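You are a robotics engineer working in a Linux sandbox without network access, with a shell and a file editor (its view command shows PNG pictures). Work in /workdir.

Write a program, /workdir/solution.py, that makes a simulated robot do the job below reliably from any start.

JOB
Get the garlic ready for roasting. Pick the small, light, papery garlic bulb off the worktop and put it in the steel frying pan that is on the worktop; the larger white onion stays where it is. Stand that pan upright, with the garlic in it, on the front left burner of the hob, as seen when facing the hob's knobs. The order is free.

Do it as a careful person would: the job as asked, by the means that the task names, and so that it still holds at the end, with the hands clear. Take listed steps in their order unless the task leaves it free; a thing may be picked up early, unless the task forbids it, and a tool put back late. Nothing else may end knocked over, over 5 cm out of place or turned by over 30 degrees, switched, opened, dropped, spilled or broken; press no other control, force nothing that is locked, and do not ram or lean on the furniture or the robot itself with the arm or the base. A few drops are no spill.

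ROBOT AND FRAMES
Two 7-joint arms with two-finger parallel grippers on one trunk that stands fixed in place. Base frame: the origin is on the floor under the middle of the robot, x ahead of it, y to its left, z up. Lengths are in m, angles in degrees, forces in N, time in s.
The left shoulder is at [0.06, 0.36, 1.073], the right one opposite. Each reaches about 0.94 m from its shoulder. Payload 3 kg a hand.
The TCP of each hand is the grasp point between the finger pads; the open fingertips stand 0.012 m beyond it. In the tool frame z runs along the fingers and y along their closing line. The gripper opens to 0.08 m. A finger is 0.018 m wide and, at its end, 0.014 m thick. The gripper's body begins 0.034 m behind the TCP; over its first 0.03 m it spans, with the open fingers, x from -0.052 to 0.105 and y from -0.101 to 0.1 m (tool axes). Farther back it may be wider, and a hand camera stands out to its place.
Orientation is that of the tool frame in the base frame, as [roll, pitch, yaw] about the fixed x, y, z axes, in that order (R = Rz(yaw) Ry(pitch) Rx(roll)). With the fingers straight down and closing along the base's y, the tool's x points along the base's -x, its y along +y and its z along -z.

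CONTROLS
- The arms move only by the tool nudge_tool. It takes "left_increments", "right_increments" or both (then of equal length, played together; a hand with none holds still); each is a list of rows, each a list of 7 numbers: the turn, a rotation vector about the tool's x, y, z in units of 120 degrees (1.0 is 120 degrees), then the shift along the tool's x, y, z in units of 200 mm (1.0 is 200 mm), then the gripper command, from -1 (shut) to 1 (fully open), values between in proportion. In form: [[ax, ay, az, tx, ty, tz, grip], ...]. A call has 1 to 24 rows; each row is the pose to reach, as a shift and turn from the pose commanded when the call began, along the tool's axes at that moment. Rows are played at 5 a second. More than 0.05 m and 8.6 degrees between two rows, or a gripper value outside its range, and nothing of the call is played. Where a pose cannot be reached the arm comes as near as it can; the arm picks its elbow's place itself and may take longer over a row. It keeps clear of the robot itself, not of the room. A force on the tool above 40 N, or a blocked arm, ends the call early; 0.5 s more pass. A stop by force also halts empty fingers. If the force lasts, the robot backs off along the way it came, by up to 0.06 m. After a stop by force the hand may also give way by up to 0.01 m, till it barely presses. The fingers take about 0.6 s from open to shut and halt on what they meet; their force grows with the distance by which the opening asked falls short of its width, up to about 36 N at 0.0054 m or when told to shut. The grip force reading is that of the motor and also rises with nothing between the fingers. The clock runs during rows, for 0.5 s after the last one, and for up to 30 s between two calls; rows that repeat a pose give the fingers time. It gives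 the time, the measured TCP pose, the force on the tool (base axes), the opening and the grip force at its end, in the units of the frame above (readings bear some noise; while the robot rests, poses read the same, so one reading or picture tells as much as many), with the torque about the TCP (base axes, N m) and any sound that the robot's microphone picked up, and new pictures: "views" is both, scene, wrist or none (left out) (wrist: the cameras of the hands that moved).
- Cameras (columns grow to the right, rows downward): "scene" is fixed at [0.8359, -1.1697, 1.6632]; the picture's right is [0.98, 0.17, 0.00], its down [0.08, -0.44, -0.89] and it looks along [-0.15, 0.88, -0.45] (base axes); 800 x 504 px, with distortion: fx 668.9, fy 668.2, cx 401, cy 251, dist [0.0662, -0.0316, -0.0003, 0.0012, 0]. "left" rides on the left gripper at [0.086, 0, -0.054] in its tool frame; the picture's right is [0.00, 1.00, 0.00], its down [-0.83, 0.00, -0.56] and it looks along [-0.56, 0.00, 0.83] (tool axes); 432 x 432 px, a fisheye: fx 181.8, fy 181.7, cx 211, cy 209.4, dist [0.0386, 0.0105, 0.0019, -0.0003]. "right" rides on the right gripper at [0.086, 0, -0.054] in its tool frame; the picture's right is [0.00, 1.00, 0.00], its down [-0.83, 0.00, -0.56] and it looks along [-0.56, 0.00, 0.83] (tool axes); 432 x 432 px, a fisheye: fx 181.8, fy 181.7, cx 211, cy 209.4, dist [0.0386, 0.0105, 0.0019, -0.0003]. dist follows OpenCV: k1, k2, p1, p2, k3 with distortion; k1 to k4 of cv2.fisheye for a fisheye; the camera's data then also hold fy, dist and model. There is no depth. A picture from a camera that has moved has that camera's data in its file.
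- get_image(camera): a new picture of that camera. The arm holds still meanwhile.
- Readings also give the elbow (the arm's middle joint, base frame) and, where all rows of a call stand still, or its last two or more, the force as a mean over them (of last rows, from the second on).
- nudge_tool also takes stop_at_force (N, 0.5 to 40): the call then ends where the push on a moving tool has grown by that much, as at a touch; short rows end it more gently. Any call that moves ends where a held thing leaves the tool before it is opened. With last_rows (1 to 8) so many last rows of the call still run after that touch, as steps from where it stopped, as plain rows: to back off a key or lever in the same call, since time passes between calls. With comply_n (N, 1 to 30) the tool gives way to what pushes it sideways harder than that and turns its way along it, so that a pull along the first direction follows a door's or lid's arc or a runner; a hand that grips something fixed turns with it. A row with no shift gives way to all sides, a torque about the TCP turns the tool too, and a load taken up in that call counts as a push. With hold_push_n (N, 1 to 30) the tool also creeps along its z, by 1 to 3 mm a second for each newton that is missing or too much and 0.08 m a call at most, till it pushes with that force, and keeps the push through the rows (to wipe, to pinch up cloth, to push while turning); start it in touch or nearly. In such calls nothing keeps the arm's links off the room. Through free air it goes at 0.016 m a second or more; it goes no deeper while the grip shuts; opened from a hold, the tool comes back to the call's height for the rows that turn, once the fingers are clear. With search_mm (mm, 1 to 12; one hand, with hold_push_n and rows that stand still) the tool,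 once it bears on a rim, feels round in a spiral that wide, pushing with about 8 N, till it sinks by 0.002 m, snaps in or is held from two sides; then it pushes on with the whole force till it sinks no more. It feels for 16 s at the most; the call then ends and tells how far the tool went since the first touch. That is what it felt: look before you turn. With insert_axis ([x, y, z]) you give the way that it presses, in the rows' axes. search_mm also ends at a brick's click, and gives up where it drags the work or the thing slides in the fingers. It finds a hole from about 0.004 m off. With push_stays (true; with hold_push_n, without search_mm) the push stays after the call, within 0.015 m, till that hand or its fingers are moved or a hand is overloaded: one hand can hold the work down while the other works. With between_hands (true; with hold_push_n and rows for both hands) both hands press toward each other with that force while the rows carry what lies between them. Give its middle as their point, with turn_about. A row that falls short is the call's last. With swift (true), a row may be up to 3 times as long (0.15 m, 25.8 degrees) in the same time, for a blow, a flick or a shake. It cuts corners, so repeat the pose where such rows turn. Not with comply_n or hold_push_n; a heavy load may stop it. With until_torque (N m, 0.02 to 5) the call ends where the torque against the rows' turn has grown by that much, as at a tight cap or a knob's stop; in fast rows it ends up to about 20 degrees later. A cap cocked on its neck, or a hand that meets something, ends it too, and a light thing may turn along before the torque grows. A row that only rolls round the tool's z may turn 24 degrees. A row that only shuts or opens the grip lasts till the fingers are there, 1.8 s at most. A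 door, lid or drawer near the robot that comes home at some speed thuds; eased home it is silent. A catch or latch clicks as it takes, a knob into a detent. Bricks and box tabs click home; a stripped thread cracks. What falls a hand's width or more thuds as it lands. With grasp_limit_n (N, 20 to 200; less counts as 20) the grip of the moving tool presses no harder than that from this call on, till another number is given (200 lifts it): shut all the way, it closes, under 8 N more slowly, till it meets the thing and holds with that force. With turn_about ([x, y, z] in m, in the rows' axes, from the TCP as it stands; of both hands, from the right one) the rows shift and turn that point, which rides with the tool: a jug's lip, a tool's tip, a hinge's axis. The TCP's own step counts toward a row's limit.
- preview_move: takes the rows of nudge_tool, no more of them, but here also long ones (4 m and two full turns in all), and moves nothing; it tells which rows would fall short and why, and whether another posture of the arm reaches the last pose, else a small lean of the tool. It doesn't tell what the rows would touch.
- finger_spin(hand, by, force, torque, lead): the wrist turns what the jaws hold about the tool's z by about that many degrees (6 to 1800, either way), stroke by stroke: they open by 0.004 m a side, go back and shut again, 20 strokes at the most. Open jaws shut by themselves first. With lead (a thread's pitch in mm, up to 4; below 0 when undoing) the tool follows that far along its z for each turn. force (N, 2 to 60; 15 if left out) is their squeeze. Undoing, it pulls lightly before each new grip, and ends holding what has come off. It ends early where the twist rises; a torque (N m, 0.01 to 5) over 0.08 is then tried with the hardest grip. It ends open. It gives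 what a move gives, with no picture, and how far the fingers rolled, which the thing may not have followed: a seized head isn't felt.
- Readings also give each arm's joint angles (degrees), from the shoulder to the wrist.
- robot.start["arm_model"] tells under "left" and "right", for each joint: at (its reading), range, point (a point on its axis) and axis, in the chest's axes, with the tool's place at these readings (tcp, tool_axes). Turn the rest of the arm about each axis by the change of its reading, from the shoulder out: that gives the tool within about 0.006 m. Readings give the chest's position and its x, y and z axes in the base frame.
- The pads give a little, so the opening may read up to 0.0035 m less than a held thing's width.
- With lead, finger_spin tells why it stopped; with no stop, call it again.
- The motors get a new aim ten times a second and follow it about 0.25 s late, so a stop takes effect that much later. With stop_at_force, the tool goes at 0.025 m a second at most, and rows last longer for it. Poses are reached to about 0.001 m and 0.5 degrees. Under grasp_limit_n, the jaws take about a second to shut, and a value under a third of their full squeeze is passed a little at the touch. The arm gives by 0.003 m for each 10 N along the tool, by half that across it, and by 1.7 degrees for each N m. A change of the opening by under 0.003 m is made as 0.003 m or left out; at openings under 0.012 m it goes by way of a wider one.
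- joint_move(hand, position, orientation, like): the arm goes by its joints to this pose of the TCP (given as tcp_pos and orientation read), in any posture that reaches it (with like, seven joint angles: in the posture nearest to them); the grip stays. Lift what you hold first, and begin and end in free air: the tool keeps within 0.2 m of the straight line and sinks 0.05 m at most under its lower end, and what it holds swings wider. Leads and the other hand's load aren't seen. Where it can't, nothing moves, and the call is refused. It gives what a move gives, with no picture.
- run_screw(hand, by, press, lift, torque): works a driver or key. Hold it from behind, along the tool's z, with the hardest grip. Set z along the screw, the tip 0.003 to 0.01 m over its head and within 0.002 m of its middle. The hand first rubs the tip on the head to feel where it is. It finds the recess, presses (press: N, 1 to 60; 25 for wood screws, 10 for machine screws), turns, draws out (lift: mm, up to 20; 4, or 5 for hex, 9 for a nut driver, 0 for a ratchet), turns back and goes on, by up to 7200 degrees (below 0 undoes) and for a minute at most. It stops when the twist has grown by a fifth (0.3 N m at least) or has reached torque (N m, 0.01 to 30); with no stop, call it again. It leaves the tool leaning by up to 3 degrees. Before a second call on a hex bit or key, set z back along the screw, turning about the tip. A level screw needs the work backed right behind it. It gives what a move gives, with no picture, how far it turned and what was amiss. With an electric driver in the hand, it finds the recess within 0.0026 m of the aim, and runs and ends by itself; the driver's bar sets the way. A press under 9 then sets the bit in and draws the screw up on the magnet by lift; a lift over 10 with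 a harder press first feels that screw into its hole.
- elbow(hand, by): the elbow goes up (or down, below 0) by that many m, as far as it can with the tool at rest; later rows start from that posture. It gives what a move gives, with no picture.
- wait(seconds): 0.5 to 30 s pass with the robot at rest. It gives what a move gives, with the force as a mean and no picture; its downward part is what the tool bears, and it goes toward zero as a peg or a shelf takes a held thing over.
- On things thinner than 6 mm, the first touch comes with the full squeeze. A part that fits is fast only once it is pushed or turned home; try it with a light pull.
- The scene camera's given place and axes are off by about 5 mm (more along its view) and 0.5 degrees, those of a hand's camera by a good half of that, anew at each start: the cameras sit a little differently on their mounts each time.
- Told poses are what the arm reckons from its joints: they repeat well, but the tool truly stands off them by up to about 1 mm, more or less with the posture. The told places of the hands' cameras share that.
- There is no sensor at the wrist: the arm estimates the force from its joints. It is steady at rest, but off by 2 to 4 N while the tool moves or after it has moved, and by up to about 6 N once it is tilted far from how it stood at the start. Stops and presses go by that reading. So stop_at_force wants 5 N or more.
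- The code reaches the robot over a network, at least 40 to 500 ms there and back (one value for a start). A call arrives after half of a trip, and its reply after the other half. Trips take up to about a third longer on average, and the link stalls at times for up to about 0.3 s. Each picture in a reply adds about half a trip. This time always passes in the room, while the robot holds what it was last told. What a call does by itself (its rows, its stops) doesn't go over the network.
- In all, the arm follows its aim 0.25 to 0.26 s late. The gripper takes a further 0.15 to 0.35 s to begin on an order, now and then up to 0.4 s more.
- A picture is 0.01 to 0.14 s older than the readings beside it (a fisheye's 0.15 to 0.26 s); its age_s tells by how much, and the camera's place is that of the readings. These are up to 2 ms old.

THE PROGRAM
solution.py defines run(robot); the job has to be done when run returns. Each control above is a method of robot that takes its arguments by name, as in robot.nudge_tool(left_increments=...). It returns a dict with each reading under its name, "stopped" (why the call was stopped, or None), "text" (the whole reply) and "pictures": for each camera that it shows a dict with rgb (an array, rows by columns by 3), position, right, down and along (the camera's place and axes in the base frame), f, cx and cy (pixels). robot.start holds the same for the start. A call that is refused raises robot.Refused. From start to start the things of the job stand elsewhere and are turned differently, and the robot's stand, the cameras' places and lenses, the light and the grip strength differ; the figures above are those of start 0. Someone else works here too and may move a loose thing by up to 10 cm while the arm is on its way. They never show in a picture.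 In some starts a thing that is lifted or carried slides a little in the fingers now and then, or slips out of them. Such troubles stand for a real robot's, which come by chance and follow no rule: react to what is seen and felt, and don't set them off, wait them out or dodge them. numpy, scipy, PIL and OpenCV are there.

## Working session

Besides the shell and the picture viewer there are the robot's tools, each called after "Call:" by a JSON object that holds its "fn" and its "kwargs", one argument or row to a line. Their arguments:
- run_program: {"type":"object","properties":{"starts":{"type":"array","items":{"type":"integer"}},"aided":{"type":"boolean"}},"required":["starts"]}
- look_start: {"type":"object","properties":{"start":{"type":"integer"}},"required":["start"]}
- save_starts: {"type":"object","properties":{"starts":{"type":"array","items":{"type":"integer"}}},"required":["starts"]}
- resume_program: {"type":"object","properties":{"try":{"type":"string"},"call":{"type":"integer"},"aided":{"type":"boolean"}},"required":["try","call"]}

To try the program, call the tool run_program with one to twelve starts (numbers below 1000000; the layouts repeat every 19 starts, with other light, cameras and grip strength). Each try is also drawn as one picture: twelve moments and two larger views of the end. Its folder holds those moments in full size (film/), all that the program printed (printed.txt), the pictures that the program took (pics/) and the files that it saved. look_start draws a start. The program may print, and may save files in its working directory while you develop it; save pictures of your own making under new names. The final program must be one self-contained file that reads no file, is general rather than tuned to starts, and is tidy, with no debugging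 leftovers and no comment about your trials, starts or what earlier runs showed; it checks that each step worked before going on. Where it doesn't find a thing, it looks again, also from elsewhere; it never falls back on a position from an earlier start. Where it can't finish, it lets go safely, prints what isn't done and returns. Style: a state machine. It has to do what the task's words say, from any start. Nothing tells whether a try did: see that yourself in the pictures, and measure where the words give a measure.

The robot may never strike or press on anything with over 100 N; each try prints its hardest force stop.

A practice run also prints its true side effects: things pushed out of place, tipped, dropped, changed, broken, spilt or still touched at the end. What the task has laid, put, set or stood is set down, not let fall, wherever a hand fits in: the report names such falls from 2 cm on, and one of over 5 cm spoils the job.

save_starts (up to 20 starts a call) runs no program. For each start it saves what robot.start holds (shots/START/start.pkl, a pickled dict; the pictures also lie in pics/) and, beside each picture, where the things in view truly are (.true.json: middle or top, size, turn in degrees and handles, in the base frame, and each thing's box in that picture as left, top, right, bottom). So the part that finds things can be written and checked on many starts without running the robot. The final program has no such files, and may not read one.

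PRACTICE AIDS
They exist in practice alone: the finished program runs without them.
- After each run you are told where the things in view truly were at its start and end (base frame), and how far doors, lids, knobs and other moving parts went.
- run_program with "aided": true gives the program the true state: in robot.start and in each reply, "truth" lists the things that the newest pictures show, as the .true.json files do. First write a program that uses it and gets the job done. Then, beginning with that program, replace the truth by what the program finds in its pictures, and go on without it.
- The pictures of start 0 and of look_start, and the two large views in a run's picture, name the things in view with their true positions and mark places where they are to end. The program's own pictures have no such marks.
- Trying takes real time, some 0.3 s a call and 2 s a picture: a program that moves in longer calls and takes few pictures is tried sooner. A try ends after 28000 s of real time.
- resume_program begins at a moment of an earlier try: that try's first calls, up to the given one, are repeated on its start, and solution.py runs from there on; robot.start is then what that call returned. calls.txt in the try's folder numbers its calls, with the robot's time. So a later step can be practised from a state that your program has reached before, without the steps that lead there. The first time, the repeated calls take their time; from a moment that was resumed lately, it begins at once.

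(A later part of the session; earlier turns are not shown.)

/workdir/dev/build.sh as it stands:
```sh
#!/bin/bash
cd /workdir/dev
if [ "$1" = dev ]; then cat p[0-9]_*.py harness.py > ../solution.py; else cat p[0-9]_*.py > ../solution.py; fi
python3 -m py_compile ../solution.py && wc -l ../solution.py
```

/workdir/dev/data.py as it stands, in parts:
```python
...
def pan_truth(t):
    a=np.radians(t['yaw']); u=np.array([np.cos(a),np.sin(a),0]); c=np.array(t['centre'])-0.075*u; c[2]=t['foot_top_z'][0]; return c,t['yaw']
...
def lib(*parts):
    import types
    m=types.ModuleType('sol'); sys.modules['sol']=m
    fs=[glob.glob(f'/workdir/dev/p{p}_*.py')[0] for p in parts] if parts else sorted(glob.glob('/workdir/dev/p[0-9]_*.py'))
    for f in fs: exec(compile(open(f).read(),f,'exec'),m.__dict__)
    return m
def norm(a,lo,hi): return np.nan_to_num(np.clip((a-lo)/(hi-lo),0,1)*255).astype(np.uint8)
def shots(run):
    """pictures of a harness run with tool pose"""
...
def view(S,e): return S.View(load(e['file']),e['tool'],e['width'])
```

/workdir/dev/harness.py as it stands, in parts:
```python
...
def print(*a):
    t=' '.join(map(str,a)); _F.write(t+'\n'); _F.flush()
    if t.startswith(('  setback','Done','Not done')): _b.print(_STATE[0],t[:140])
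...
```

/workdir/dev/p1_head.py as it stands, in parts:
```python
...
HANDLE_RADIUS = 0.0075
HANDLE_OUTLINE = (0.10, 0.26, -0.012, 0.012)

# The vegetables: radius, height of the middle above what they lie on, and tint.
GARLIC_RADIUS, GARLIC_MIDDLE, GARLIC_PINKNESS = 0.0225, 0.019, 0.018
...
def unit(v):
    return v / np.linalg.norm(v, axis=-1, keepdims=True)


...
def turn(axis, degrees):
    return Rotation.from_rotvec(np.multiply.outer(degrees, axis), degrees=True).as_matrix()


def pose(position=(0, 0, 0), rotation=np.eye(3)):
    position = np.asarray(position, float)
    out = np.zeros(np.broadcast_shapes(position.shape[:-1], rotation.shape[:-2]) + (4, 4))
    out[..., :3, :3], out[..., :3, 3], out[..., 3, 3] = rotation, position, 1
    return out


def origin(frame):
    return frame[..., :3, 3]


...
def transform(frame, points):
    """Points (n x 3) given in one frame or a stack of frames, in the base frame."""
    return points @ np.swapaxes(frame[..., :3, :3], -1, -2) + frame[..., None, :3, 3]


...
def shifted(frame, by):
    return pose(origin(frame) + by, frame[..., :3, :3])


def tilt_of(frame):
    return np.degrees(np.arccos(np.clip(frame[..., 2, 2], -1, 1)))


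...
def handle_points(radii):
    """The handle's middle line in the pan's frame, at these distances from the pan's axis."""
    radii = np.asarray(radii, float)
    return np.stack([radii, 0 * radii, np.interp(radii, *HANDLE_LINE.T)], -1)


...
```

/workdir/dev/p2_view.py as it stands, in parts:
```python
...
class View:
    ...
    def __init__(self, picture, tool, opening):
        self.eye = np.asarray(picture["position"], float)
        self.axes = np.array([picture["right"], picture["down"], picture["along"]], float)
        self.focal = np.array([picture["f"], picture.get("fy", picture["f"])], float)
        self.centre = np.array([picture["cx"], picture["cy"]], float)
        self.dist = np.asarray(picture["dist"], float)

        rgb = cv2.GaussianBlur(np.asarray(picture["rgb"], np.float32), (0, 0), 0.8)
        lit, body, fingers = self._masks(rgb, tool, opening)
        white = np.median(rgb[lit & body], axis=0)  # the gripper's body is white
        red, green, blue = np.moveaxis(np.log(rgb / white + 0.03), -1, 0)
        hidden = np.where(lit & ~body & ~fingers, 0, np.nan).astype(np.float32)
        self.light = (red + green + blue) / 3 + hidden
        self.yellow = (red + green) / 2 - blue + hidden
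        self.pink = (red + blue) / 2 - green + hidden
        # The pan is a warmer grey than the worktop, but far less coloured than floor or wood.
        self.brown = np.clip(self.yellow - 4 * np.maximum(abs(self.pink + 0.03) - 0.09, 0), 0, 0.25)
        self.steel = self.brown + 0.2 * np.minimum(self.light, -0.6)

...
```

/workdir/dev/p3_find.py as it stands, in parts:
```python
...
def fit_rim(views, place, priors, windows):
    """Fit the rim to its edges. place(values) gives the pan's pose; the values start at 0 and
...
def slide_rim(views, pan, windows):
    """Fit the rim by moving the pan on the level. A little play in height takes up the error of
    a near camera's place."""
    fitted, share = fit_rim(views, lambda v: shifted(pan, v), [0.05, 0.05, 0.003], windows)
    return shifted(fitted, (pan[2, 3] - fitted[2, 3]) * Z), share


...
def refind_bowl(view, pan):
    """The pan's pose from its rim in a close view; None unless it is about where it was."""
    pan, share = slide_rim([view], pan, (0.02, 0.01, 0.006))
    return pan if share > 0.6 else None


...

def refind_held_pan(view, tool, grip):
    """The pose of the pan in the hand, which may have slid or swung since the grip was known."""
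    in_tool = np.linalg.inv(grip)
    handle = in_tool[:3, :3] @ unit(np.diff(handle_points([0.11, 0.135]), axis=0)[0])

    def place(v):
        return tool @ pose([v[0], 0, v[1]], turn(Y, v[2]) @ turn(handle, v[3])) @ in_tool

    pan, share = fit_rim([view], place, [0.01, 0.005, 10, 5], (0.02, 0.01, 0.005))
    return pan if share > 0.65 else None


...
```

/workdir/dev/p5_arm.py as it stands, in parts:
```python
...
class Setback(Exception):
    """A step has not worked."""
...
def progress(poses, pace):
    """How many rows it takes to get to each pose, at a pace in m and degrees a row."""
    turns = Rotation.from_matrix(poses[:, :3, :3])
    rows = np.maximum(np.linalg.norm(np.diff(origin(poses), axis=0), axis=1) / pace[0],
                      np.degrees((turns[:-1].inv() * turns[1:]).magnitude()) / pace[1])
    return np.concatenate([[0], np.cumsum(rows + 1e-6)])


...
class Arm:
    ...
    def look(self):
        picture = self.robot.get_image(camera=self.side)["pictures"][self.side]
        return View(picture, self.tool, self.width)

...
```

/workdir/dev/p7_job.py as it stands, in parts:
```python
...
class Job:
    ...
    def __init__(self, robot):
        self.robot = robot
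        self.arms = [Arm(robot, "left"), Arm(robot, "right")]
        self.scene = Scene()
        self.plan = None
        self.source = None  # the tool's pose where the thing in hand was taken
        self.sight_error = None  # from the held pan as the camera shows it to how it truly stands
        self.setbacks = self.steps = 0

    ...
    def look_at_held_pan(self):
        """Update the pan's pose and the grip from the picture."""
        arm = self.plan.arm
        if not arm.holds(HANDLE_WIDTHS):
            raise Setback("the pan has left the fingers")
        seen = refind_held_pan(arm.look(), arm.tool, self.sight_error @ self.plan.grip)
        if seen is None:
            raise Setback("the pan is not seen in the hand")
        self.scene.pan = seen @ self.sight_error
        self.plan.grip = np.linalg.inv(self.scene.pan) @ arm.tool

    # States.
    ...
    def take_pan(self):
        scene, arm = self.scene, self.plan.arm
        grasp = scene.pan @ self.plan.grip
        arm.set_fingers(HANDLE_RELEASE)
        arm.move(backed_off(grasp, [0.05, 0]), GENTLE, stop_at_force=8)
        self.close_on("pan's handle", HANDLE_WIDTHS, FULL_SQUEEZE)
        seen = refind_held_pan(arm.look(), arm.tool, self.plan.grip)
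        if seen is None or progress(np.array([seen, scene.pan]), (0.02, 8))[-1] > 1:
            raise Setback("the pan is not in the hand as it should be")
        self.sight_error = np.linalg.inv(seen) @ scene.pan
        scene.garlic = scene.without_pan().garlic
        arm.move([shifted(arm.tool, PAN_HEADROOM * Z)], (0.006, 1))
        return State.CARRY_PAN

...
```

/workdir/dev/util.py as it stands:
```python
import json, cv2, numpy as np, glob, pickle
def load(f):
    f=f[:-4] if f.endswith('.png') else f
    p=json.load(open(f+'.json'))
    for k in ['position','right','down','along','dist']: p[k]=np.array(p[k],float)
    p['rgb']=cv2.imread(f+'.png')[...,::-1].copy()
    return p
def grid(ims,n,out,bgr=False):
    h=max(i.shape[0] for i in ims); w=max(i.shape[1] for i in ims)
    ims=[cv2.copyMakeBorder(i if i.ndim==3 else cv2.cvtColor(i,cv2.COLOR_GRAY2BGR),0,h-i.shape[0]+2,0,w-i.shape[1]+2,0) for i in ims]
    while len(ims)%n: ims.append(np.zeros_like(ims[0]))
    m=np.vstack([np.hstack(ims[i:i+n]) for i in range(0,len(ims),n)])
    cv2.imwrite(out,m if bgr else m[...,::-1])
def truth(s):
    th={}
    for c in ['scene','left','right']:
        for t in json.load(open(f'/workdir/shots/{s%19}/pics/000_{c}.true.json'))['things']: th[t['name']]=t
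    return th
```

View /tmp/w.jpg

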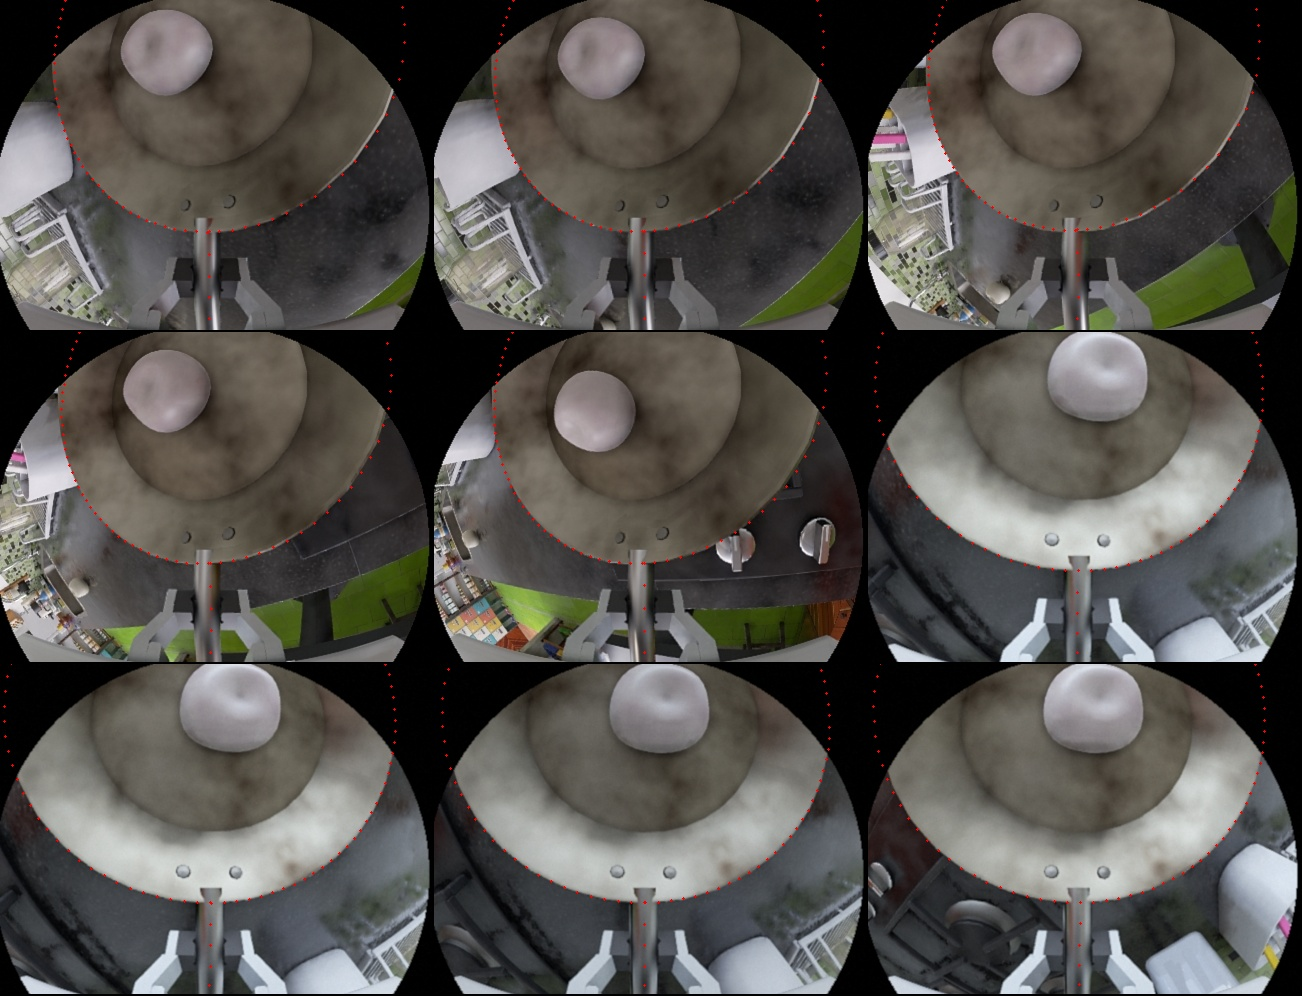

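```bash
cd /workdir/dev
cat > t_held2.py <<'E'
from data import *
S=lib()
runs=[d.split('/')[-2] for d in sorted(glob.glob('/workdir/runs/*/debug.txt'))]
E=[]
for r in runs:
    es=[e for e in shots(r) if e['state'] in('take_pan','carry_pan','set_pan') and 'steel frying pan' in e['T']]
    E+=[(e,view(S,e)) for e in es]
def fit(v,tool,grip,pri,lat):
    it=np.linalg.inv(grip); h=it[:3,:3]@S.unit(np.diff(S.handle_points([0.11,0.135]),axis=0)[0])
    place=lambda q: tool@S.pose([q[0],q[4],q[1]],S.turn(S.Y,q[2])@S.turn(h,q[3]))@it
    return S.fit_rim([v],place,[*pri,lat],(0.02,0.01,0.005))
for name,p0,l0,p1 in [('now',[.01,.005,10,5],1e-5,[.01,.005,10,5]),('weak',[.01,.005,15,20],1e-5,[.01,.005,15,20]),
   ('shift0',[.01,.01,1,1],.01,[.01,.005,10,5]),('shift0 b',[.01,.01,1,1],.01,[.004,.002,10,10]),('shift0 c',[.01,.01,1,1],.01,[.004,.002,10,2]),('shift0 d',[.01,.01,2,2],.01,[.003,.003,10,5])]:
    d=[];sh=[];ce=[]
    for e,v in E:
        t=e['T']['steel frying pan']
        if e['state']=='take_pan':
            c,y=pan_truth(t); P0=S.pose(c,S.turn(S.Z,y)); grip=np.linalg.inv(P0)@e['tool']
            seen,s=fit(v,e['tool'],grip,p0,l0); err=np.linalg.inv(seen)@P0
        else:
            seen,s=fit(v,e['tool'],err@grip,p1,1e-5); pan=seen@err; grip=np.linalg.inv(pan)@e['tool']
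            d.append(S.tilt_of(pan)-t['tilt']); ce.append(np.linalg.norm(S.transform(pan,np.array([[0.075,0,0.056]]))[0]-t['centre']))
        sh.append(s)
    print(name,len(d),'rms %.2f max %.1f'%(np.sqrt(np.mean(np.square(d))),np.abs(d).max()),'centre %.4f'%np.max(ce),'share min %.2f'%min(sh))
E
python3 t_held2.py
```

```text
now 29 rms 1.35 max 4.3 centre 0.0040 share min 0.84
weak 29 rms 1.18 max 2.5 centre 0.0035 share min 0.84
shift0 29 rms 1.18 max 3.4 centre 0.0031 share min 0.86
shift0 b 29 rms 0.91 max 1.9 centre 0.0027 share min 0.86
shift0 c 29 rms 1.33 max 5.2 centre 0.0048 share min 0.86
shift0 d 29 rms 1.16 max 3.7 centre 0.0032 share min 0.86
```

```bash
cd /workdir/dev
python3 - <<'E'
s=open('p3_find.py').read()
s=s.replace('''    pan, share = fit_rim([view], place, [0.01, 0.005, 10, 5], (0.02, 0.01, 0.005))
    return pan if share > 0.65 else None
''','''    pan, share = fit_rim([view], place, [0.004, 0.002, 10, 10], CLOSE_WINDOWS)
    return pan if share > 0.6 else None
''')
s=s.replace("slide_rim([view], pan, (0.02, 0.01, 0.006))","slide_rim([view], pan, CLOSE_WINDOWS)")
s=s.replace('''def refind_held_pan(''','''def sight_error(view, pan):
    """By how much a very close view misplaces a pan of known pose; None if it is not there."""
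    seen, share = fit_rim([view], lambda v: shifted(pan, v), [0.01] * 3, CLOSE_WINDOWS)
    error = origin(seen) - origin(pan)
    return error if share > 0.6 and np.linalg.norm(error) < 0.018 else None


def refind_held_pan(''')
open('p3_find.py','w').write(s)
s=open('p1_head.py').read()
s=s.replace("HANDLE_OUTLINE = (0.10, 0.26, -0.012, 0.012)\n","HANDLE_OUTLINE = (0.10, 0.26, -0.012, 0.012)\nCLOSE_WINDOWS = (0.02, 0.01, 0.006)  # how far from its guess the rim is sought, round by round\n")
open('p1_head.py','w').write(s)
s=open('p7_job.py').read()
s=s.replace('''        seen = refind_held_pan(arm.look(), arm.tool, self.sight_error @ self.plan.grip)
        if seen is None:
            raise Setback("the pan is not seen in the hand")
        self.scene.pan = seen @ self.sight_error
        self.plan.grip = np.linalg.inv(self.scene.pan) @ arm.tool
''','''        view = arm.look()
        view.eye -= arm.tool[:3, :3] @ self.camera_error
        pan = refind_held_pan(view, arm.tool, self.plan.grip)
        if pan is None:
            raise Setback("the pan is not seen in the hand")
        self.scene.pan, self.plan.grip = pan, np.linalg.inv(pan) @ arm.tool
''')
s=s.replace('''        seen = refind_held_pan(arm.look(), arm.tool, self.plan.grip)
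        if seen is None or progress(np.array([seen, scene.pan]), (0.02, 8))[-1] > 1:
            raise Setback("the pan is not in the hand as it should be")
        self.sight_error = np.linalg.inv(seen) @ scene.pan
''','''        error = sight_error(arm.look(), scene.pan)
        if error is None:
            raise Setback("the pan is not in the hand as it should be")
        self.camera_error = error @ arm.tool[:3, :3]
''')
s=s.replace("        self.sight_error = None  # from the held pan as the camera shows it to how it truly stands\n","        self.camera_error = None  # in the tool's frame, as found with the pan still standing\n")
open('p7_job.py','w').write(s)
s=open('p2_view.py').read()
s=s.replace('self.eye = np.asarray(picture["position"], float)','self.eye = np.array(picture["position"], float)')
open('p2_view.py','w').write(s)
E
./build.sh dev
```

```text
1214 ../solution.py
```

Call:
{"fn": "run_program", "kwargs": {
  "starts": [6,1,2,7,8,10,11,15,16,17,18],
  "aided": true
}}

```text
start 6: the program ran to its end; ended at 92 s after 49 calls; force stops 0; side effects: none; picture: runs/010_start6/film.png
truly, at the start (base frame, m): garlic middle [0.713, 0.3, 0.959], turned 19.0 degrees; steel frying pan middle [0.7, 0.068, 0.996], turned -94.0 degrees; front left burner top [0.775, -0.31, 0.99], turned -180.0 degrees; front left burner knob middle [0.63, -0.36, 0.96], turned to 0.0 degrees (shut 0.0, open 160.0); onion middle [0.74, 0.537, 0.97], turned -180.0 degrees
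truly, at the end (base frame, m): garlic middle [0.774, -0.311, 1.016], turned 9.0 degrees; steel frying pan middle [0.779, -0.385, 1.045], turned -90.0 degrees; front left burner top [0.775, -0.31, 0.99], turned 180.0 degrees; back left burner knob middle [0.63, -0.445, 0.96], turned to 0.0 degrees (shut 0.0, open 160.0); front left burner knob middle [0.63, -0.36, 0.96], turned to 0.0 degrees (shut 0.0, open 160.0); middle burner knob middle [0.63, -0.53, 0.96], turned to 0.0 degrees (shut 0.0, open 160.0); front right burner knob middle [0.63, -0.615, 0.96], turned to 0.0 degrees (shut 0.0, open 160.0); onion middle [0.74, 0.537, 0.97], turned -180.0 degrees; back right burner knob middle [0.63, -0.7, 0.96], turned to 0.0 degrees (shut 0.0, open 160.0)
truly, parts that move: front left burner knob turns from 0 (shut) to 160 (open) degrees: 0 at the start, 0 to 0 on the way, 0 at the end; back left burner knob turns from 0 (shut) to 160 (open) degrees: 0 at the start, 0 to 0 on the way, 0 at the end; middle burner knob turns from 0 (shut) to 160 (open) degrees: 0 at the start, 0 to 0 on the way, 0 at the end; front right burner knob turns from 0 (shut) to 160 (open) degrees: 0 at the start, 0 to 0 on the way, 0 at the end; back right burner knob turns from 0 (shut) to 160 (open) degrees: 0 at the start, 0 to 0 on the way, 0 at the end; blender rotor turns from 0 (shut) to 360 (open) degrees: -0 at the start, -0 to -0 on the way, -0 at the end
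finish Done: the pan stands on the front left burner with the garlic in it.

start 1: the program ran to its end; ended at 102 s after 51 calls; force stops 0; side effects: none; picture: runs/010_start1/film.png
truly, at the start (base frame, m): garlic middle [0.772, 0.377, 0.959], turned -107.0 degrees; steel frying pan middle [0.709, 0.162, 0.996], turned 175.0 degrees; front left burner top [0.825, -0.31, 0.99], turned 180.0 degrees
truly, at the end (base frame, m): garlic middle [0.824, -0.312, 1.016], turned -115.0 degrees; steel frying pan middle [0.745, -0.307, 1.045], turned 180.0 degrees; front left burner top [0.825, -0.31, 0.99], turned 180.0 degrees; back left burner knob middle [0.68, -0.445, 0.96], turned to 0.0 degrees (shut 0.0, open 160.0); front left burner knob middle [0.68, -0.36, 0.96], turned to 0.0 degrees (shut 0.0, open 160.0); middle burner knob middle [0.68, -0.53, 0.96], turned to 0.0 degrees (shut 0.0, open 160.0); front right burner knob middle [0.68, -0.615, 0.96], turned to 0.0 degrees (shut 0.0, open 160.0)
truly, parts that move: front left burner knob turns from 0 (shut) to 160 (open) degrees: 0 at the start, 0 to 0 on the way, 0 at the end; back left burner knob turns from 0 (shut) to 160 (open) degrees: 0 at the start, 0 to 0 on the way, 0 at the end; middle burner knob turns from 0 (shut) to 160 (open) degrees: 0 at the start, 0 to 0 on the way, 0 at the end; front right burner knob turns from 0 (shut) to 160 (open) degrees: 0 at the start, 0 to 0 on the way, 0 at the end; oven temperature knob turns from 0 (shut) to 210 (open) degrees: 0 at the start, 0 to 0 on the way, 0 at the end; back right burner knob turns from 0 (shut) to 160 (open) degrees: 0 at the start, 0 to 0 on the way, 0 at the end; oven timer knob turns from 0 (shut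) to 240 (open) degrees: 0 at the start, 0 to 0 on the way, 0 at the end
finish Done: the pan stands on the front left burner with the garlic in it.

start 2: the program ran to its end; ended at 109 s after 52 calls; force stops 0; side effects: none; picture: runs/010_start2/film.png
truly, at the start (base frame, m): garlic middle [0.757, 0.297, 0.959], turned 91.0 degrees; steel frying pan middle [0.716, 0.047, 0.996], turned 129.0 degrees; front left burner top [0.825, -0.31, 0.99], turned 180.0 degrees; front left burner knob middle [0.68, -0.36, 0.96], turned to 0.0 degrees (shut 0.0, open 160.0); back left burner knob middle [0.68, -0.445, 0.96], turned to 0.0 degrees (shut 0.0, open 160.0)
truly, at the end (base frame, m): garlic middle [0.818, -0.311, 1.016], turned 112.0 degrees; steel frying pan middle [0.75, -0.308, 1.045], turned 179.0 degrees; front left burner top [0.825, -0.31, 0.99], turned 180.0 degrees; back left burner knob middle [0.68, -0.445, 0.96], turned to 0.0 degrees (shut 0.0, open 160.0); front left burner knob middle [0.68, -0.36, 0.96], turned to 0.0 degrees (shut 0.0, open 160.0); middle burner knob middle [0.68, -0.53, 0.96], turned to 0.0 degrees (shut 0.0, open 160.0); front right burner knob middle [0.68, -0.615, 0.96], turned to 0.0 degrees (shut 0.0, open 160.0)
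truly, parts that move: front left burner knob turns from 0 (shut) to 160 (open) degrees: 0 at the start, 0 to 0 on the way, 0 at the end; back left burner knob turns from 0 (shut) to 160 (open) degrees: 0 at the start, 0 to 0 on the way, 0 at the end; middle burner knob turns from 0 (shut) to 160 (open) degrees: 0 at the start, 0 to 0 on the way, 0 at the end; front right burner knob turns from 0 (shut) to 160 (open) degrees: 0 at the start, 0 to 0 on the way, 0 at the end; blender rotor turns from 0 (shut) to 360 (open) degrees: -0 at the start, -0 to -0 on the way, -0 at the end; oven temperature knob turns from 0 (shut) to 210 (open) degrees: 0 at the start, 0 to 0 on the way, 0 at the end; oven timer knob turns from 0 (shut) to 240 (open) degrees: 0 at the start, 0 to 0 on the way, 0 at the end
finish Done: the pan stands on the front left burner with the garlic in it.

start 7: the program ran to its end; ended at 90 s after 49 calls; force stops 0; side effects: none; picture: runs/010_start7/film.png
truly, at the start (base frame, m): garlic middle [0.689, 0.32, 0.959], turned 154.0 degrees; steel frying pan middle [0.698, 0.005, 0.996], turned -51.0 degrees; front left burner top [0.775, -0.31, 0.99], turned 180.0 degrees
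truly, at the end (base frame, m): garlic middle [0.783, -0.318, 1.017], turned 89.0 degrees; steel frying pan middle [0.772, -0.386, 1.045], turned -89.0 degrees; front left burner top [0.775, -0.31, 0.99], turned 180.0 degrees; back left burner knob middle [0.63, -0.445, 0.96], turned to 0.0 degrees (shut 0.0, open 160.0); front left burner knob middle [0.63, -0.36, 0.96], turned to 0.0 degrees (shut 0.0, open 160.0); middle burner knob middle [0.63, -0.53, 0.96], turned to 0.0 degrees (shut 0.0, open 160.0); front right burner knob middle [0.63, -0.615, 0.96], turned to 0.0 degrees (shut 0.0, open 160.0); back right burner knob middle [0.63, -0.7, 0.96], turned to 0.0 degrees (shut 0.0, open 160.0); onion middle [0.74, 0.615, 0.97], turned 180.0 degrees
truly, parts that move: front left burner knob turns from 0 (shut) to 160 (open) degrees: 0 at the start, 0 to 0 on the way, 0 at the end; back left burner knob turns from 0 (shut) to 160 (open) degrees: 0 at the start, 0 to 0 on the way, 0 at the end; middle burner knob turns from 0 (shut) to 160 (open) degrees: 0 at the start, 0 to 0 on the way, 0 at the end; front right burner knob turns from 0 (shut) to 160 (open) degrees: 0 at the start, 0 to 0 on the way, 0 at the end; back right burner knob turns from 0 (shut) to 160 (open) degrees: 0 at the start, 0 to 0 on the way, 0 at the end; blender rotor turns from 0 (shut) to 360 (open) degrees: -0 at the start, -0 to -0 on the way, -0 at the end; oven temperature knob turns from 0 (shut) to 210 (open) degrees: 0 at the start, 0 to 0 on the way, 0 at the end; oven timer knob turns from 0 (shut) to 240 (open) degrees: 0 at the start, 0 to 0 on the way, 0 at the end
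finish Done: the pan stands on the front left burner with the garlic in it.

start 8: the program ran to its end; ended at 99 s after 50 calls; force stops 0; side effects: none; picture: runs/010_start8/film.png
truly, at the start (base frame, m): garlic middle [0.761, 0.255, 0.959], turned -166.0 degrees; steel frying pan middle [0.704, -0.065, 0.996], turned 180.0 degrees; front left burner top [0.825, -0.31, 0.99], turned 180.0 degrees; front left burner knob middle [0.68, -0.36, 0.96], turned to 0.0 degrees (shut 0.0, open 160.0); back left burner knob middle [0.68, -0.445, 0.96], turned to 0.0 degrees (shut 0.0, open 160.0)
truly, at the end (base frame, m): garlic middle [0.806, -0.313, 1.016], turned 126.0 degrees; steel frying pan middle [0.74, -0.311, 1.045], turned -180.0 degrees; front left burner top [0.825, -0.31, 0.99], turned 180.0 degrees; back left burner knob middle [0.68, -0.445, 0.96], turned to 0.0 degrees (shut 0.0, open 160.0); front left burner knob middle [0.68, -0.36, 0.96], turned to 0.0 degrees (shut 0.0, open 160.0); middle burner knob middle [0.68, -0.53, 0.96], turned to 0.0 degrees (shut 0.0, open 160.0); front right burner knob middle [0.68, -0.615, 0.96], turned to 0.0 degrees (shut 0.0, open 160.0); onion middle [0.79, 0.385, 0.97], turned 180.0 degrees
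truly, parts that move: front left burner knob turns from 0 (shut) to 160 (open) degrees: 0 at the start, 0 to 0 on the way, 0 at the end; back left burner knob turns from 0 (shut) to 160 (open) degrees: 0 at the start, 0 to 0 on the way, 0 at the end; middle burner knob turns from 0 (shut) to 160 (open) degrees: 0 at the start, 0 to 0 on the way, 0 at the end; front right burner knob turns from 0 (shut) to 160 (open) degrees: 0 at the start, 0 to 0 on the way, 0 at the end; blender rotor turns from 0 (shut) to 360 (open) degrees: -0 at the start, -0 to -0 on the way, -0 at the end; oven temperature knob turns from 0 (shut) to 210 (open) degrees: 0 at the start, 0 to 0 on the way, 0 at the end; oven timer knob turns from 0 (shut) to 240 (open) degrees: 0 at the start, 0 to 0 on the way, 0 at the end; back right burner knob turns from 0 (shut) to 160 (open) degrees: 0 at the start, 0 to 0 on the way, 0 at the end
finish Done: the pan stands on the front left burner with the garlic in it.

start 10: the program ran to its end; ended at 154 s after 77 calls; force stops 0; side effects: none; picture: runs/010_start10/film.png
truly, at the start (base frame, m): garlic middle [0.69, 0.197, 0.959], turned 86.0 degrees; steel frying pan middle [0.654, 0.004, 0.996], turned 180.0 degrees; front left burner top [0.775, -0.26, 0.99], turned 180.0 degrees; front left burner knob middle [0.63, -0.31, 0.96], turned to 0.0 degrees (shut 0.0, open 160.0); back left burner knob middle [0.63, -0.395, 0.96], turned to 0.0 degrees (shut 0.0, open 160.0); middle burner knob middle [0.63, -0.48, 0.96], turned to 0.0 degrees (shut 0.0, open 160.0); left hob grate middle [0.867, -0.263, 0.97], turned -90.0 degrees; front right burner knob middle [0.63, -0.565, 0.96], turned to 0.0 degrees (shut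 0.0, open 160.0)
truly, at the end (base frame, m): garlic middle [0.721, -0.249, 1.016], turned 160.0 degrees; steel frying pan middle [0.7, -0.257, 1.045], turned -178.0 degrees; front left burner top [0.775, -0.262, 0.99], turned -180.0 degrees; back left burner knob middle [0.63, -0.395, 0.96], turned to 0.0 degrees (shut 0.0, open 160.0); middle burner knob middle [0.63, -0.48, 0.96], turned to 0.0 degrees (shut 0.0, open 160.0); front left burner knob middle [0.63, -0.31, 0.96], turned to 0.0 degrees (shut 0.0, open 160.0); front right burner knob middle [0.63, -0.565, 0.96], turned to 0.0 degrees (shut 0.0, open 160.0); onion middle [0.74, 0.454, 0.97], turned 180.0 degrees; back right burner knob middle [0.63, -0.65, 0.96], turned to 0.0 degrees (shut 0.0, open 160.0)
truly, parts that move: front left burner knob turns from 0 (shut) to 160 (open) degrees: 0 at the start, 0 to 0 on the way, 0 at the end; back left burner knob turns from 0 (shut) to 160 (open) degrees: 0 at the start, 0 to 0 on the way, 0 at the end; middle burner knob turns from 0 (shut) to 160 (open) degrees: 0 at the start, 0 to 0 on the way, 0 at the end; front right burner knob turns from 0 (shut) to 160 (open) degrees: 0 at the start, 0 to 0 on the way, 0 at the end; back right burner knob turns from 0 (shut) to 160 (open) degrees: 0 at the start, 0 to 0 on the way, 0 at the end; oven temperature knob turns from 0 (shut) to 210 (open) degrees: 0 at the start, 0 to 0 on the way, 0 at the end; oven timer knob turns from 0 (shut) to 240 (open) degrees: 0 at the start, 0 to 0 on the way, 0 at the end; blender rotor turns from 0 (shut) to 360 (open) degrees: -0 at the start, -0 to -0 on the way, -0 at the end
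carry_pan   setback: stopped in row 10 (right hand): the held thing left the tool; the commanded pose is now the measured one
finish Done: the pan stands on the front left burner with the garlic in it.

start 11: the program ran to its end; ended at 94 s after 49 calls; force stops 0; side effects: none; picture: runs/010_start11/film.png
truly, at the start (base frame, m): garlic middle [0.744, 0.252, 0.959], turned 66.0 degrees; steel frying pan middle [0.704, -0.003, 0.996], turned 180.0 degrees; front left burner top [0.825, -0.26, 0.99], turned -180.0 degrees; front left burner knob middle [0.68, -0.31, 0.96], turned to 0.0 degrees (shut 0.0, open 160.0)
truly, at the end (base frame, m): garlic middle [0.811, -0.256, 1.016], turned 18.0 degrees; steel frying pan middle [0.747, -0.256, 1.045], turned -180.0 degrees; front left burner top [0.825, -0.26, 0.99], turned 180.0 degrees; back left burner knob middle [0.68, -0.395, 0.96], turned to 0.0 degrees (shut 0.0, open 160.0); middle burner knob middle [0.68, -0.48, 0.96], turned to 0.0 degrees (shut 0.0, open 160.0); front left burner knob middle [0.68, -0.31, 0.96], turned to 0.0 degrees (shut 0.0, open 160.0); front right burner knob middle [0.68, -0.565, 0.96], turned to 0.0 degrees (shut 0.0, open 160.0); back right burner knob middle [0.68, -0.65, 0.96], turned to 0.0 degrees (shut 0.0, open 160.0); onion middle [0.79, 0.447, 0.97], turned -180.0 degrees
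truly, parts that move: front left burner knob turns from 0 (shut) to 160 (open) degrees: 0 at the start, 0 to 0 on the way, 0 at the end; back left burner knob turns from 0 (shut) to 160 (open) degrees: 0 at the start, 0 to 0 on the way, 0 at the end; middle burner knob turns from 0 (shut) to 160 (open) degrees: 0 at the start, 0 to 0 on the way, 0 at the end; front right burner knob turns from 0 (shut) to 160 (open) degrees: 0 at the start, 0 to 0 on the way, 0 at the end; back right burner knob turns from 0 (shut) to 160 (open) degrees: 0 at the start, 0 to 0 on the way, 0 at the end; blender rotor turns from 0 (shut) to 360 (open) degrees: -0 at the start, -0 to -0 on the way, -0 at the end; oven temperature knob turns from 0 (shut) to 210 (open) degrees: 0 at the start, 0 to 0 on the way, 0 at the end; oven timer knob turns from 0 (shut) to 240 (open) degrees: 0 at the start, 0 to 0 on the way, 0 at the end
finish Done: the pan stands on the front left burner with the garlic in it.

start 15: the program ran to its end; ended at 108 s after 52 calls; force stops 0; side effects: none; picture: runs/010_start15/film.png
truly, at the start (base frame, m): garlic middle [0.753, 0.113, 0.959], turned 28.0 degrees; steel frying pan middle [0.704, -0.035, 0.996], turned 180.0 degrees; front left burner top [0.825, -0.31, 0.99], turned 180.0 degrees; front left burner knob middle [0.68, -0.36, 0.96], turned to 0.0 degrees (shut 0.0, open 160.0); back left burner knob middle [0.68, -0.445, 0.96], turned to 0.0 degrees (shut 0.0, open 160.0); middle burner knob middle [0.68, -0.53, 0.96], turned to 0.0 degrees (shut 0.0, open 160.0)
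truly, at the end (base frame, m): garlic middle [0.824, -0.303, 1.016], turned -115.0 degrees; steel frying pan middle [0.745, -0.306, 1.045], turned 180.0 degrees; front left burner top [0.825, -0.31, 0.99], turned 180.0 degrees; back left burner knob middle [0.68, -0.445, 0.96], turned to 0.0 degrees (shut 0.0, open 160.0); front left burner knob middle [0.68, -0.36, 0.96], turned to 0.0 degrees (shut 0.0, open 160.0); middle burner knob middle [0.68, -0.53, 0.96], turned to 0.0 degrees (shut 0.0, open 160.0); front right burner knob middle [0.68, -0.615, 0.96], turned to 0.0 degrees (shut 0.0, open 160.0); onion middle [0.79, 0.415, 0.97], turned 180.0 degrees
truly, parts that move: front left burner knob turns from 0 (shut) to 160 (open) degrees: 0 at the start, 0 to 0 on the way, 0 at the end; back left burner knob turns from 0 (shut) to 160 (open) degrees: 0 at the start, 0 to 0 on the way, 0 at the end; middle burner knob turns from 0 (shut) to 160 (open) degrees: 0 at the start, 0 to 0 on the way, 0 at the end; front right burner knob turns from 0 (shut) to 160 (open) degrees: 0 at the start, 0 to 0 on the way, 0 at the end; oven temperature knob turns from 0 (shut) to 210 (open) degrees: 0 at the start, 0 to 0 on the way, 0 at the end; back right burner knob turns from 0 (shut) to 160 (open) degrees: 0 at the start, 0 to 0 on the way, 0 at the end; oven timer knob turns from 0 (shut) to 240 (open) degrees: 0 at the start, 0 to 0 on the way, 0 at the end
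finish Done: the pan stands on the front left burner with the garlic in it.

start 16: the program ran to its end; ended at 101 s after 52 calls; force stops 0; side effects: none; picture: runs/010_start16/film.png
truly, at the start (base frame, m): garlic middle [0.746, 0.425, 0.959], turned -83.0 degrees; steel frying pan middle [0.704, 0.102, 0.996], turned 180.0 degrees; front left burner top [0.825, -0.31, 0.99], turned 180.0 degrees; front left burner knob middle [0.68, -0.36, 0.96], turned to 0.0 degrees (shut 0.0, open 160.0)
truly, at the end (base frame, m): garlic middle [0.821, -0.308, 1.016], turned -140.0 degrees; steel frying pan middle [0.744, -0.305, 1.045], turned -180.0 degrees; front left burner top [0.825, -0.31, 0.99], turned 180.0 degrees; back left burner knob middle [0.68, -0.445, 0.96], turned to 0.0 degrees (shut 0.0, open 160.0); front left burner knob middle [0.68, -0.36, 0.96], turned to 0.0 degrees (shut 0.0, open 160.0); middle burner knob middle [0.68, -0.53, 0.96], turned to 0.0 degrees (shut 0.0, open 160.0); front right burner knob middle [0.68, -0.615, 0.96], turned to 0.0 degrees (shut 0.0, open 160.0)
truly, parts that move: front left burner knob turns from 0 (shut) to 160 (open) degrees: 0 at the start, 0 to 0 on the way, 0 at the end; back left burner knob turns from 0 (shut) to 160 (open) degrees: 0 at the start, 0 to 0 on the way, 0 at the end; middle burner knob turns from 0 (shut) to 160 (open) degrees: 0 at the start, 0 to 0 on the way, 0 at the end; front right burner knob turns from 0 (shut) to 160 (open) degrees: 0 at the start, 0 to 0 on the way, 0 at the end; blender rotor turns from 0 (shut) to 360 (open) degrees: -0 at the start, -0 to -0 on the way, -0 at the end; oven temperature knob turns from 0 (shut) to 210 (open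) degrees: 0 at the start, 0 to 0 on the way, 0 at the end; oven timer knob turns from 0 (shut) to 240 (open) degrees: 0 at the start, 0 to 0 on the way, 0 at the end; back right burner knob turns from 0 (shut) to 160 (open) degrees: 0 at the start, 0 to 0 on the way, 0 at the end
finish Done: the pan stands on the front left burner with the garlic in it.

start 17: the program ran to its end; ended at 202 s after 91 calls; force stops 0; side effects: none; picture: runs/010_start17/film.png
truly, at the start (base frame, m): garlic middle [0.734, 0.318, 0.959], turned 83.0 degrees; steel frying pan middle [0.724, 0.023, 0.996], turned -113.0 degrees; front left burner top [0.825, -0.31, 0.99], turned -180.0 degrees; front left burner knob middle [0.68, -0.36, 0.96], turned to 0.0 degrees (shut 0.0, open 160.0)
truly, at the end (base frame, m): garlic middle [0.817, -0.308, 1.016], turned 0.0 degrees; steel frying pan middle [0.742, -0.311, 1.045], turned -179.0 degrees; front left burner top [0.825, -0.31, 0.99], turned -180.0 degrees; back left burner knob middle [0.68, -0.445, 0.96], turned to 0.0 degrees (shut 0.0, open 160.0); front left burner knob middle [0.68, -0.36, 0.96], turned to 0.0 degrees (shut 0.0, open 160.0); middle burner knob middle [0.68, -0.53, 0.96], turned to 0.0 degrees (shut 0.0, open 160.0); front right burner knob middle [0.68, -0.615, 0.96], turned to 0.0 degrees (shut 0.0, open 160.0)
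truly, parts that move: front left burner knob turns from 0 (shut) to 160 (open) degrees: 0 at the start, 0 to 0 on the way, 0 at the end; back left burner knob turns from 0 (shut) to 160 (open) degrees: 0 at the start, 0 to 0 on the way, 0 at the end; middle burner knob turns from 0 (shut) to 160 (open) degrees: 0 at the start, 0 to 0 on the way, 0 at the end; front right burner knob turns from 0 (shut) to 160 (open) degrees: 0 at the start, 0 to 0 on the way, 0 at the end; oven temperature knob turns from 0 (shut) to 210 (open) degrees: 0 at the start, 0 to 0 on the way, 0 at the end; back right burner knob turns from 0 (shut) to 160 (open) degrees: 0 at the start, 0 to 0 on the way, 0 at the end; oven timer knob turns from 0 (shut) to 240 (open) degrees: 0 at the start, 0 to 0 on the way, 0 at the end
take_pan   setback: stopped in row 7 (left hand): the held thing left the tool; the commanded pose is now the measured one
finish Done: the pan stands on the front left burner with the garlic in it.

start 18: the program ran to its end; ended at 97 s after 49 calls; force stops 0; side effects: none; picture: runs/010_start18/film.png
truly, at the start (base frame, m): garlic middle [0.731, 0.216, 0.959], turned 1.0 degrees; steel frying pan middle [0.704, 0.012, 0.996], turned 180.0 degrees; front left burner top [0.825, -0.26, 0.99], turned -180.0 degrees; front left burner knob middle [0.68, -0.31, 0.96], turned to 0.0 degrees (shut 0.0, open 160.0); back left burner knob middle [0.68, -0.395, 0.96], turned to 0.0 degrees (shut 0.0, open 160.0); middle burner knob middle [0.68, -0.48, 0.96], turned to 0.0 degrees (shut 0.0, open 160.0)
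truly, at the end (base frame, m): garlic middle [0.827, -0.26, 1.016], turned -41.0 degrees; steel frying pan middle [0.755, -0.259, 1.045], turned -179.0 degrees; front left burner top [0.825, -0.26, 0.99], turned 180.0 degrees; back left burner knob middle [0.68, -0.395, 0.96], turned to 0.0 degrees (shut 0.0, open 160.0); middle burner knob middle [0.68, -0.48, 0.96], turned to 0.0 degrees (shut 0.0, open 160.0); front left burner knob middle [0.68, -0.31, 0.96], turned to 0.0 degrees (shut 0.0, open 160.0); front right burner knob middle [0.68, -0.565, 0.96], turned to 0.0 degrees (shut 0.0, open 160.0); back right burner knob middle [0.68, -0.65, 0.96], turned to 0.0 degrees (shut 0.0, open 160.0); onion middle [0.79, 0.462, 0.97], turned -180.0 degrees
truly, parts that move: front left burner knob turns from 0 (shut) to 160 (open) degrees: 0 at the start, 0 to 0 on the way, 0 at the end; back left burner knob turns from 0 (shut) to 160 (open) degrees: 0 at the start, 0 to 0 on the way, 0 at the end; middle burner knob turns from 0 (shut) to 160 (open) degrees: 0 at the start, 0 to 0 on the way, 0 at the end; front right burner knob turns from 0 (shut) to 160 (open) degrees: 0 at the start, 0 to 0 on the way, 0 at the end; back right burner knob turns from 0 (shut) to 160 (open) degrees: 0 at the start, 0 to 0 on the way, 0 at the end; oven temperature knob turns from 0 (shut) to 210 (open) degrees: 0 at the start, 0 to 0 on the way, 0 at the end; oven timer knob turns from 0 (shut) to 240 (open) degrees: 0 at the start, 0 to 0 on the way, 0 at the end
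finish Done: the pan stands on the front left burner with the garlic in it.
```

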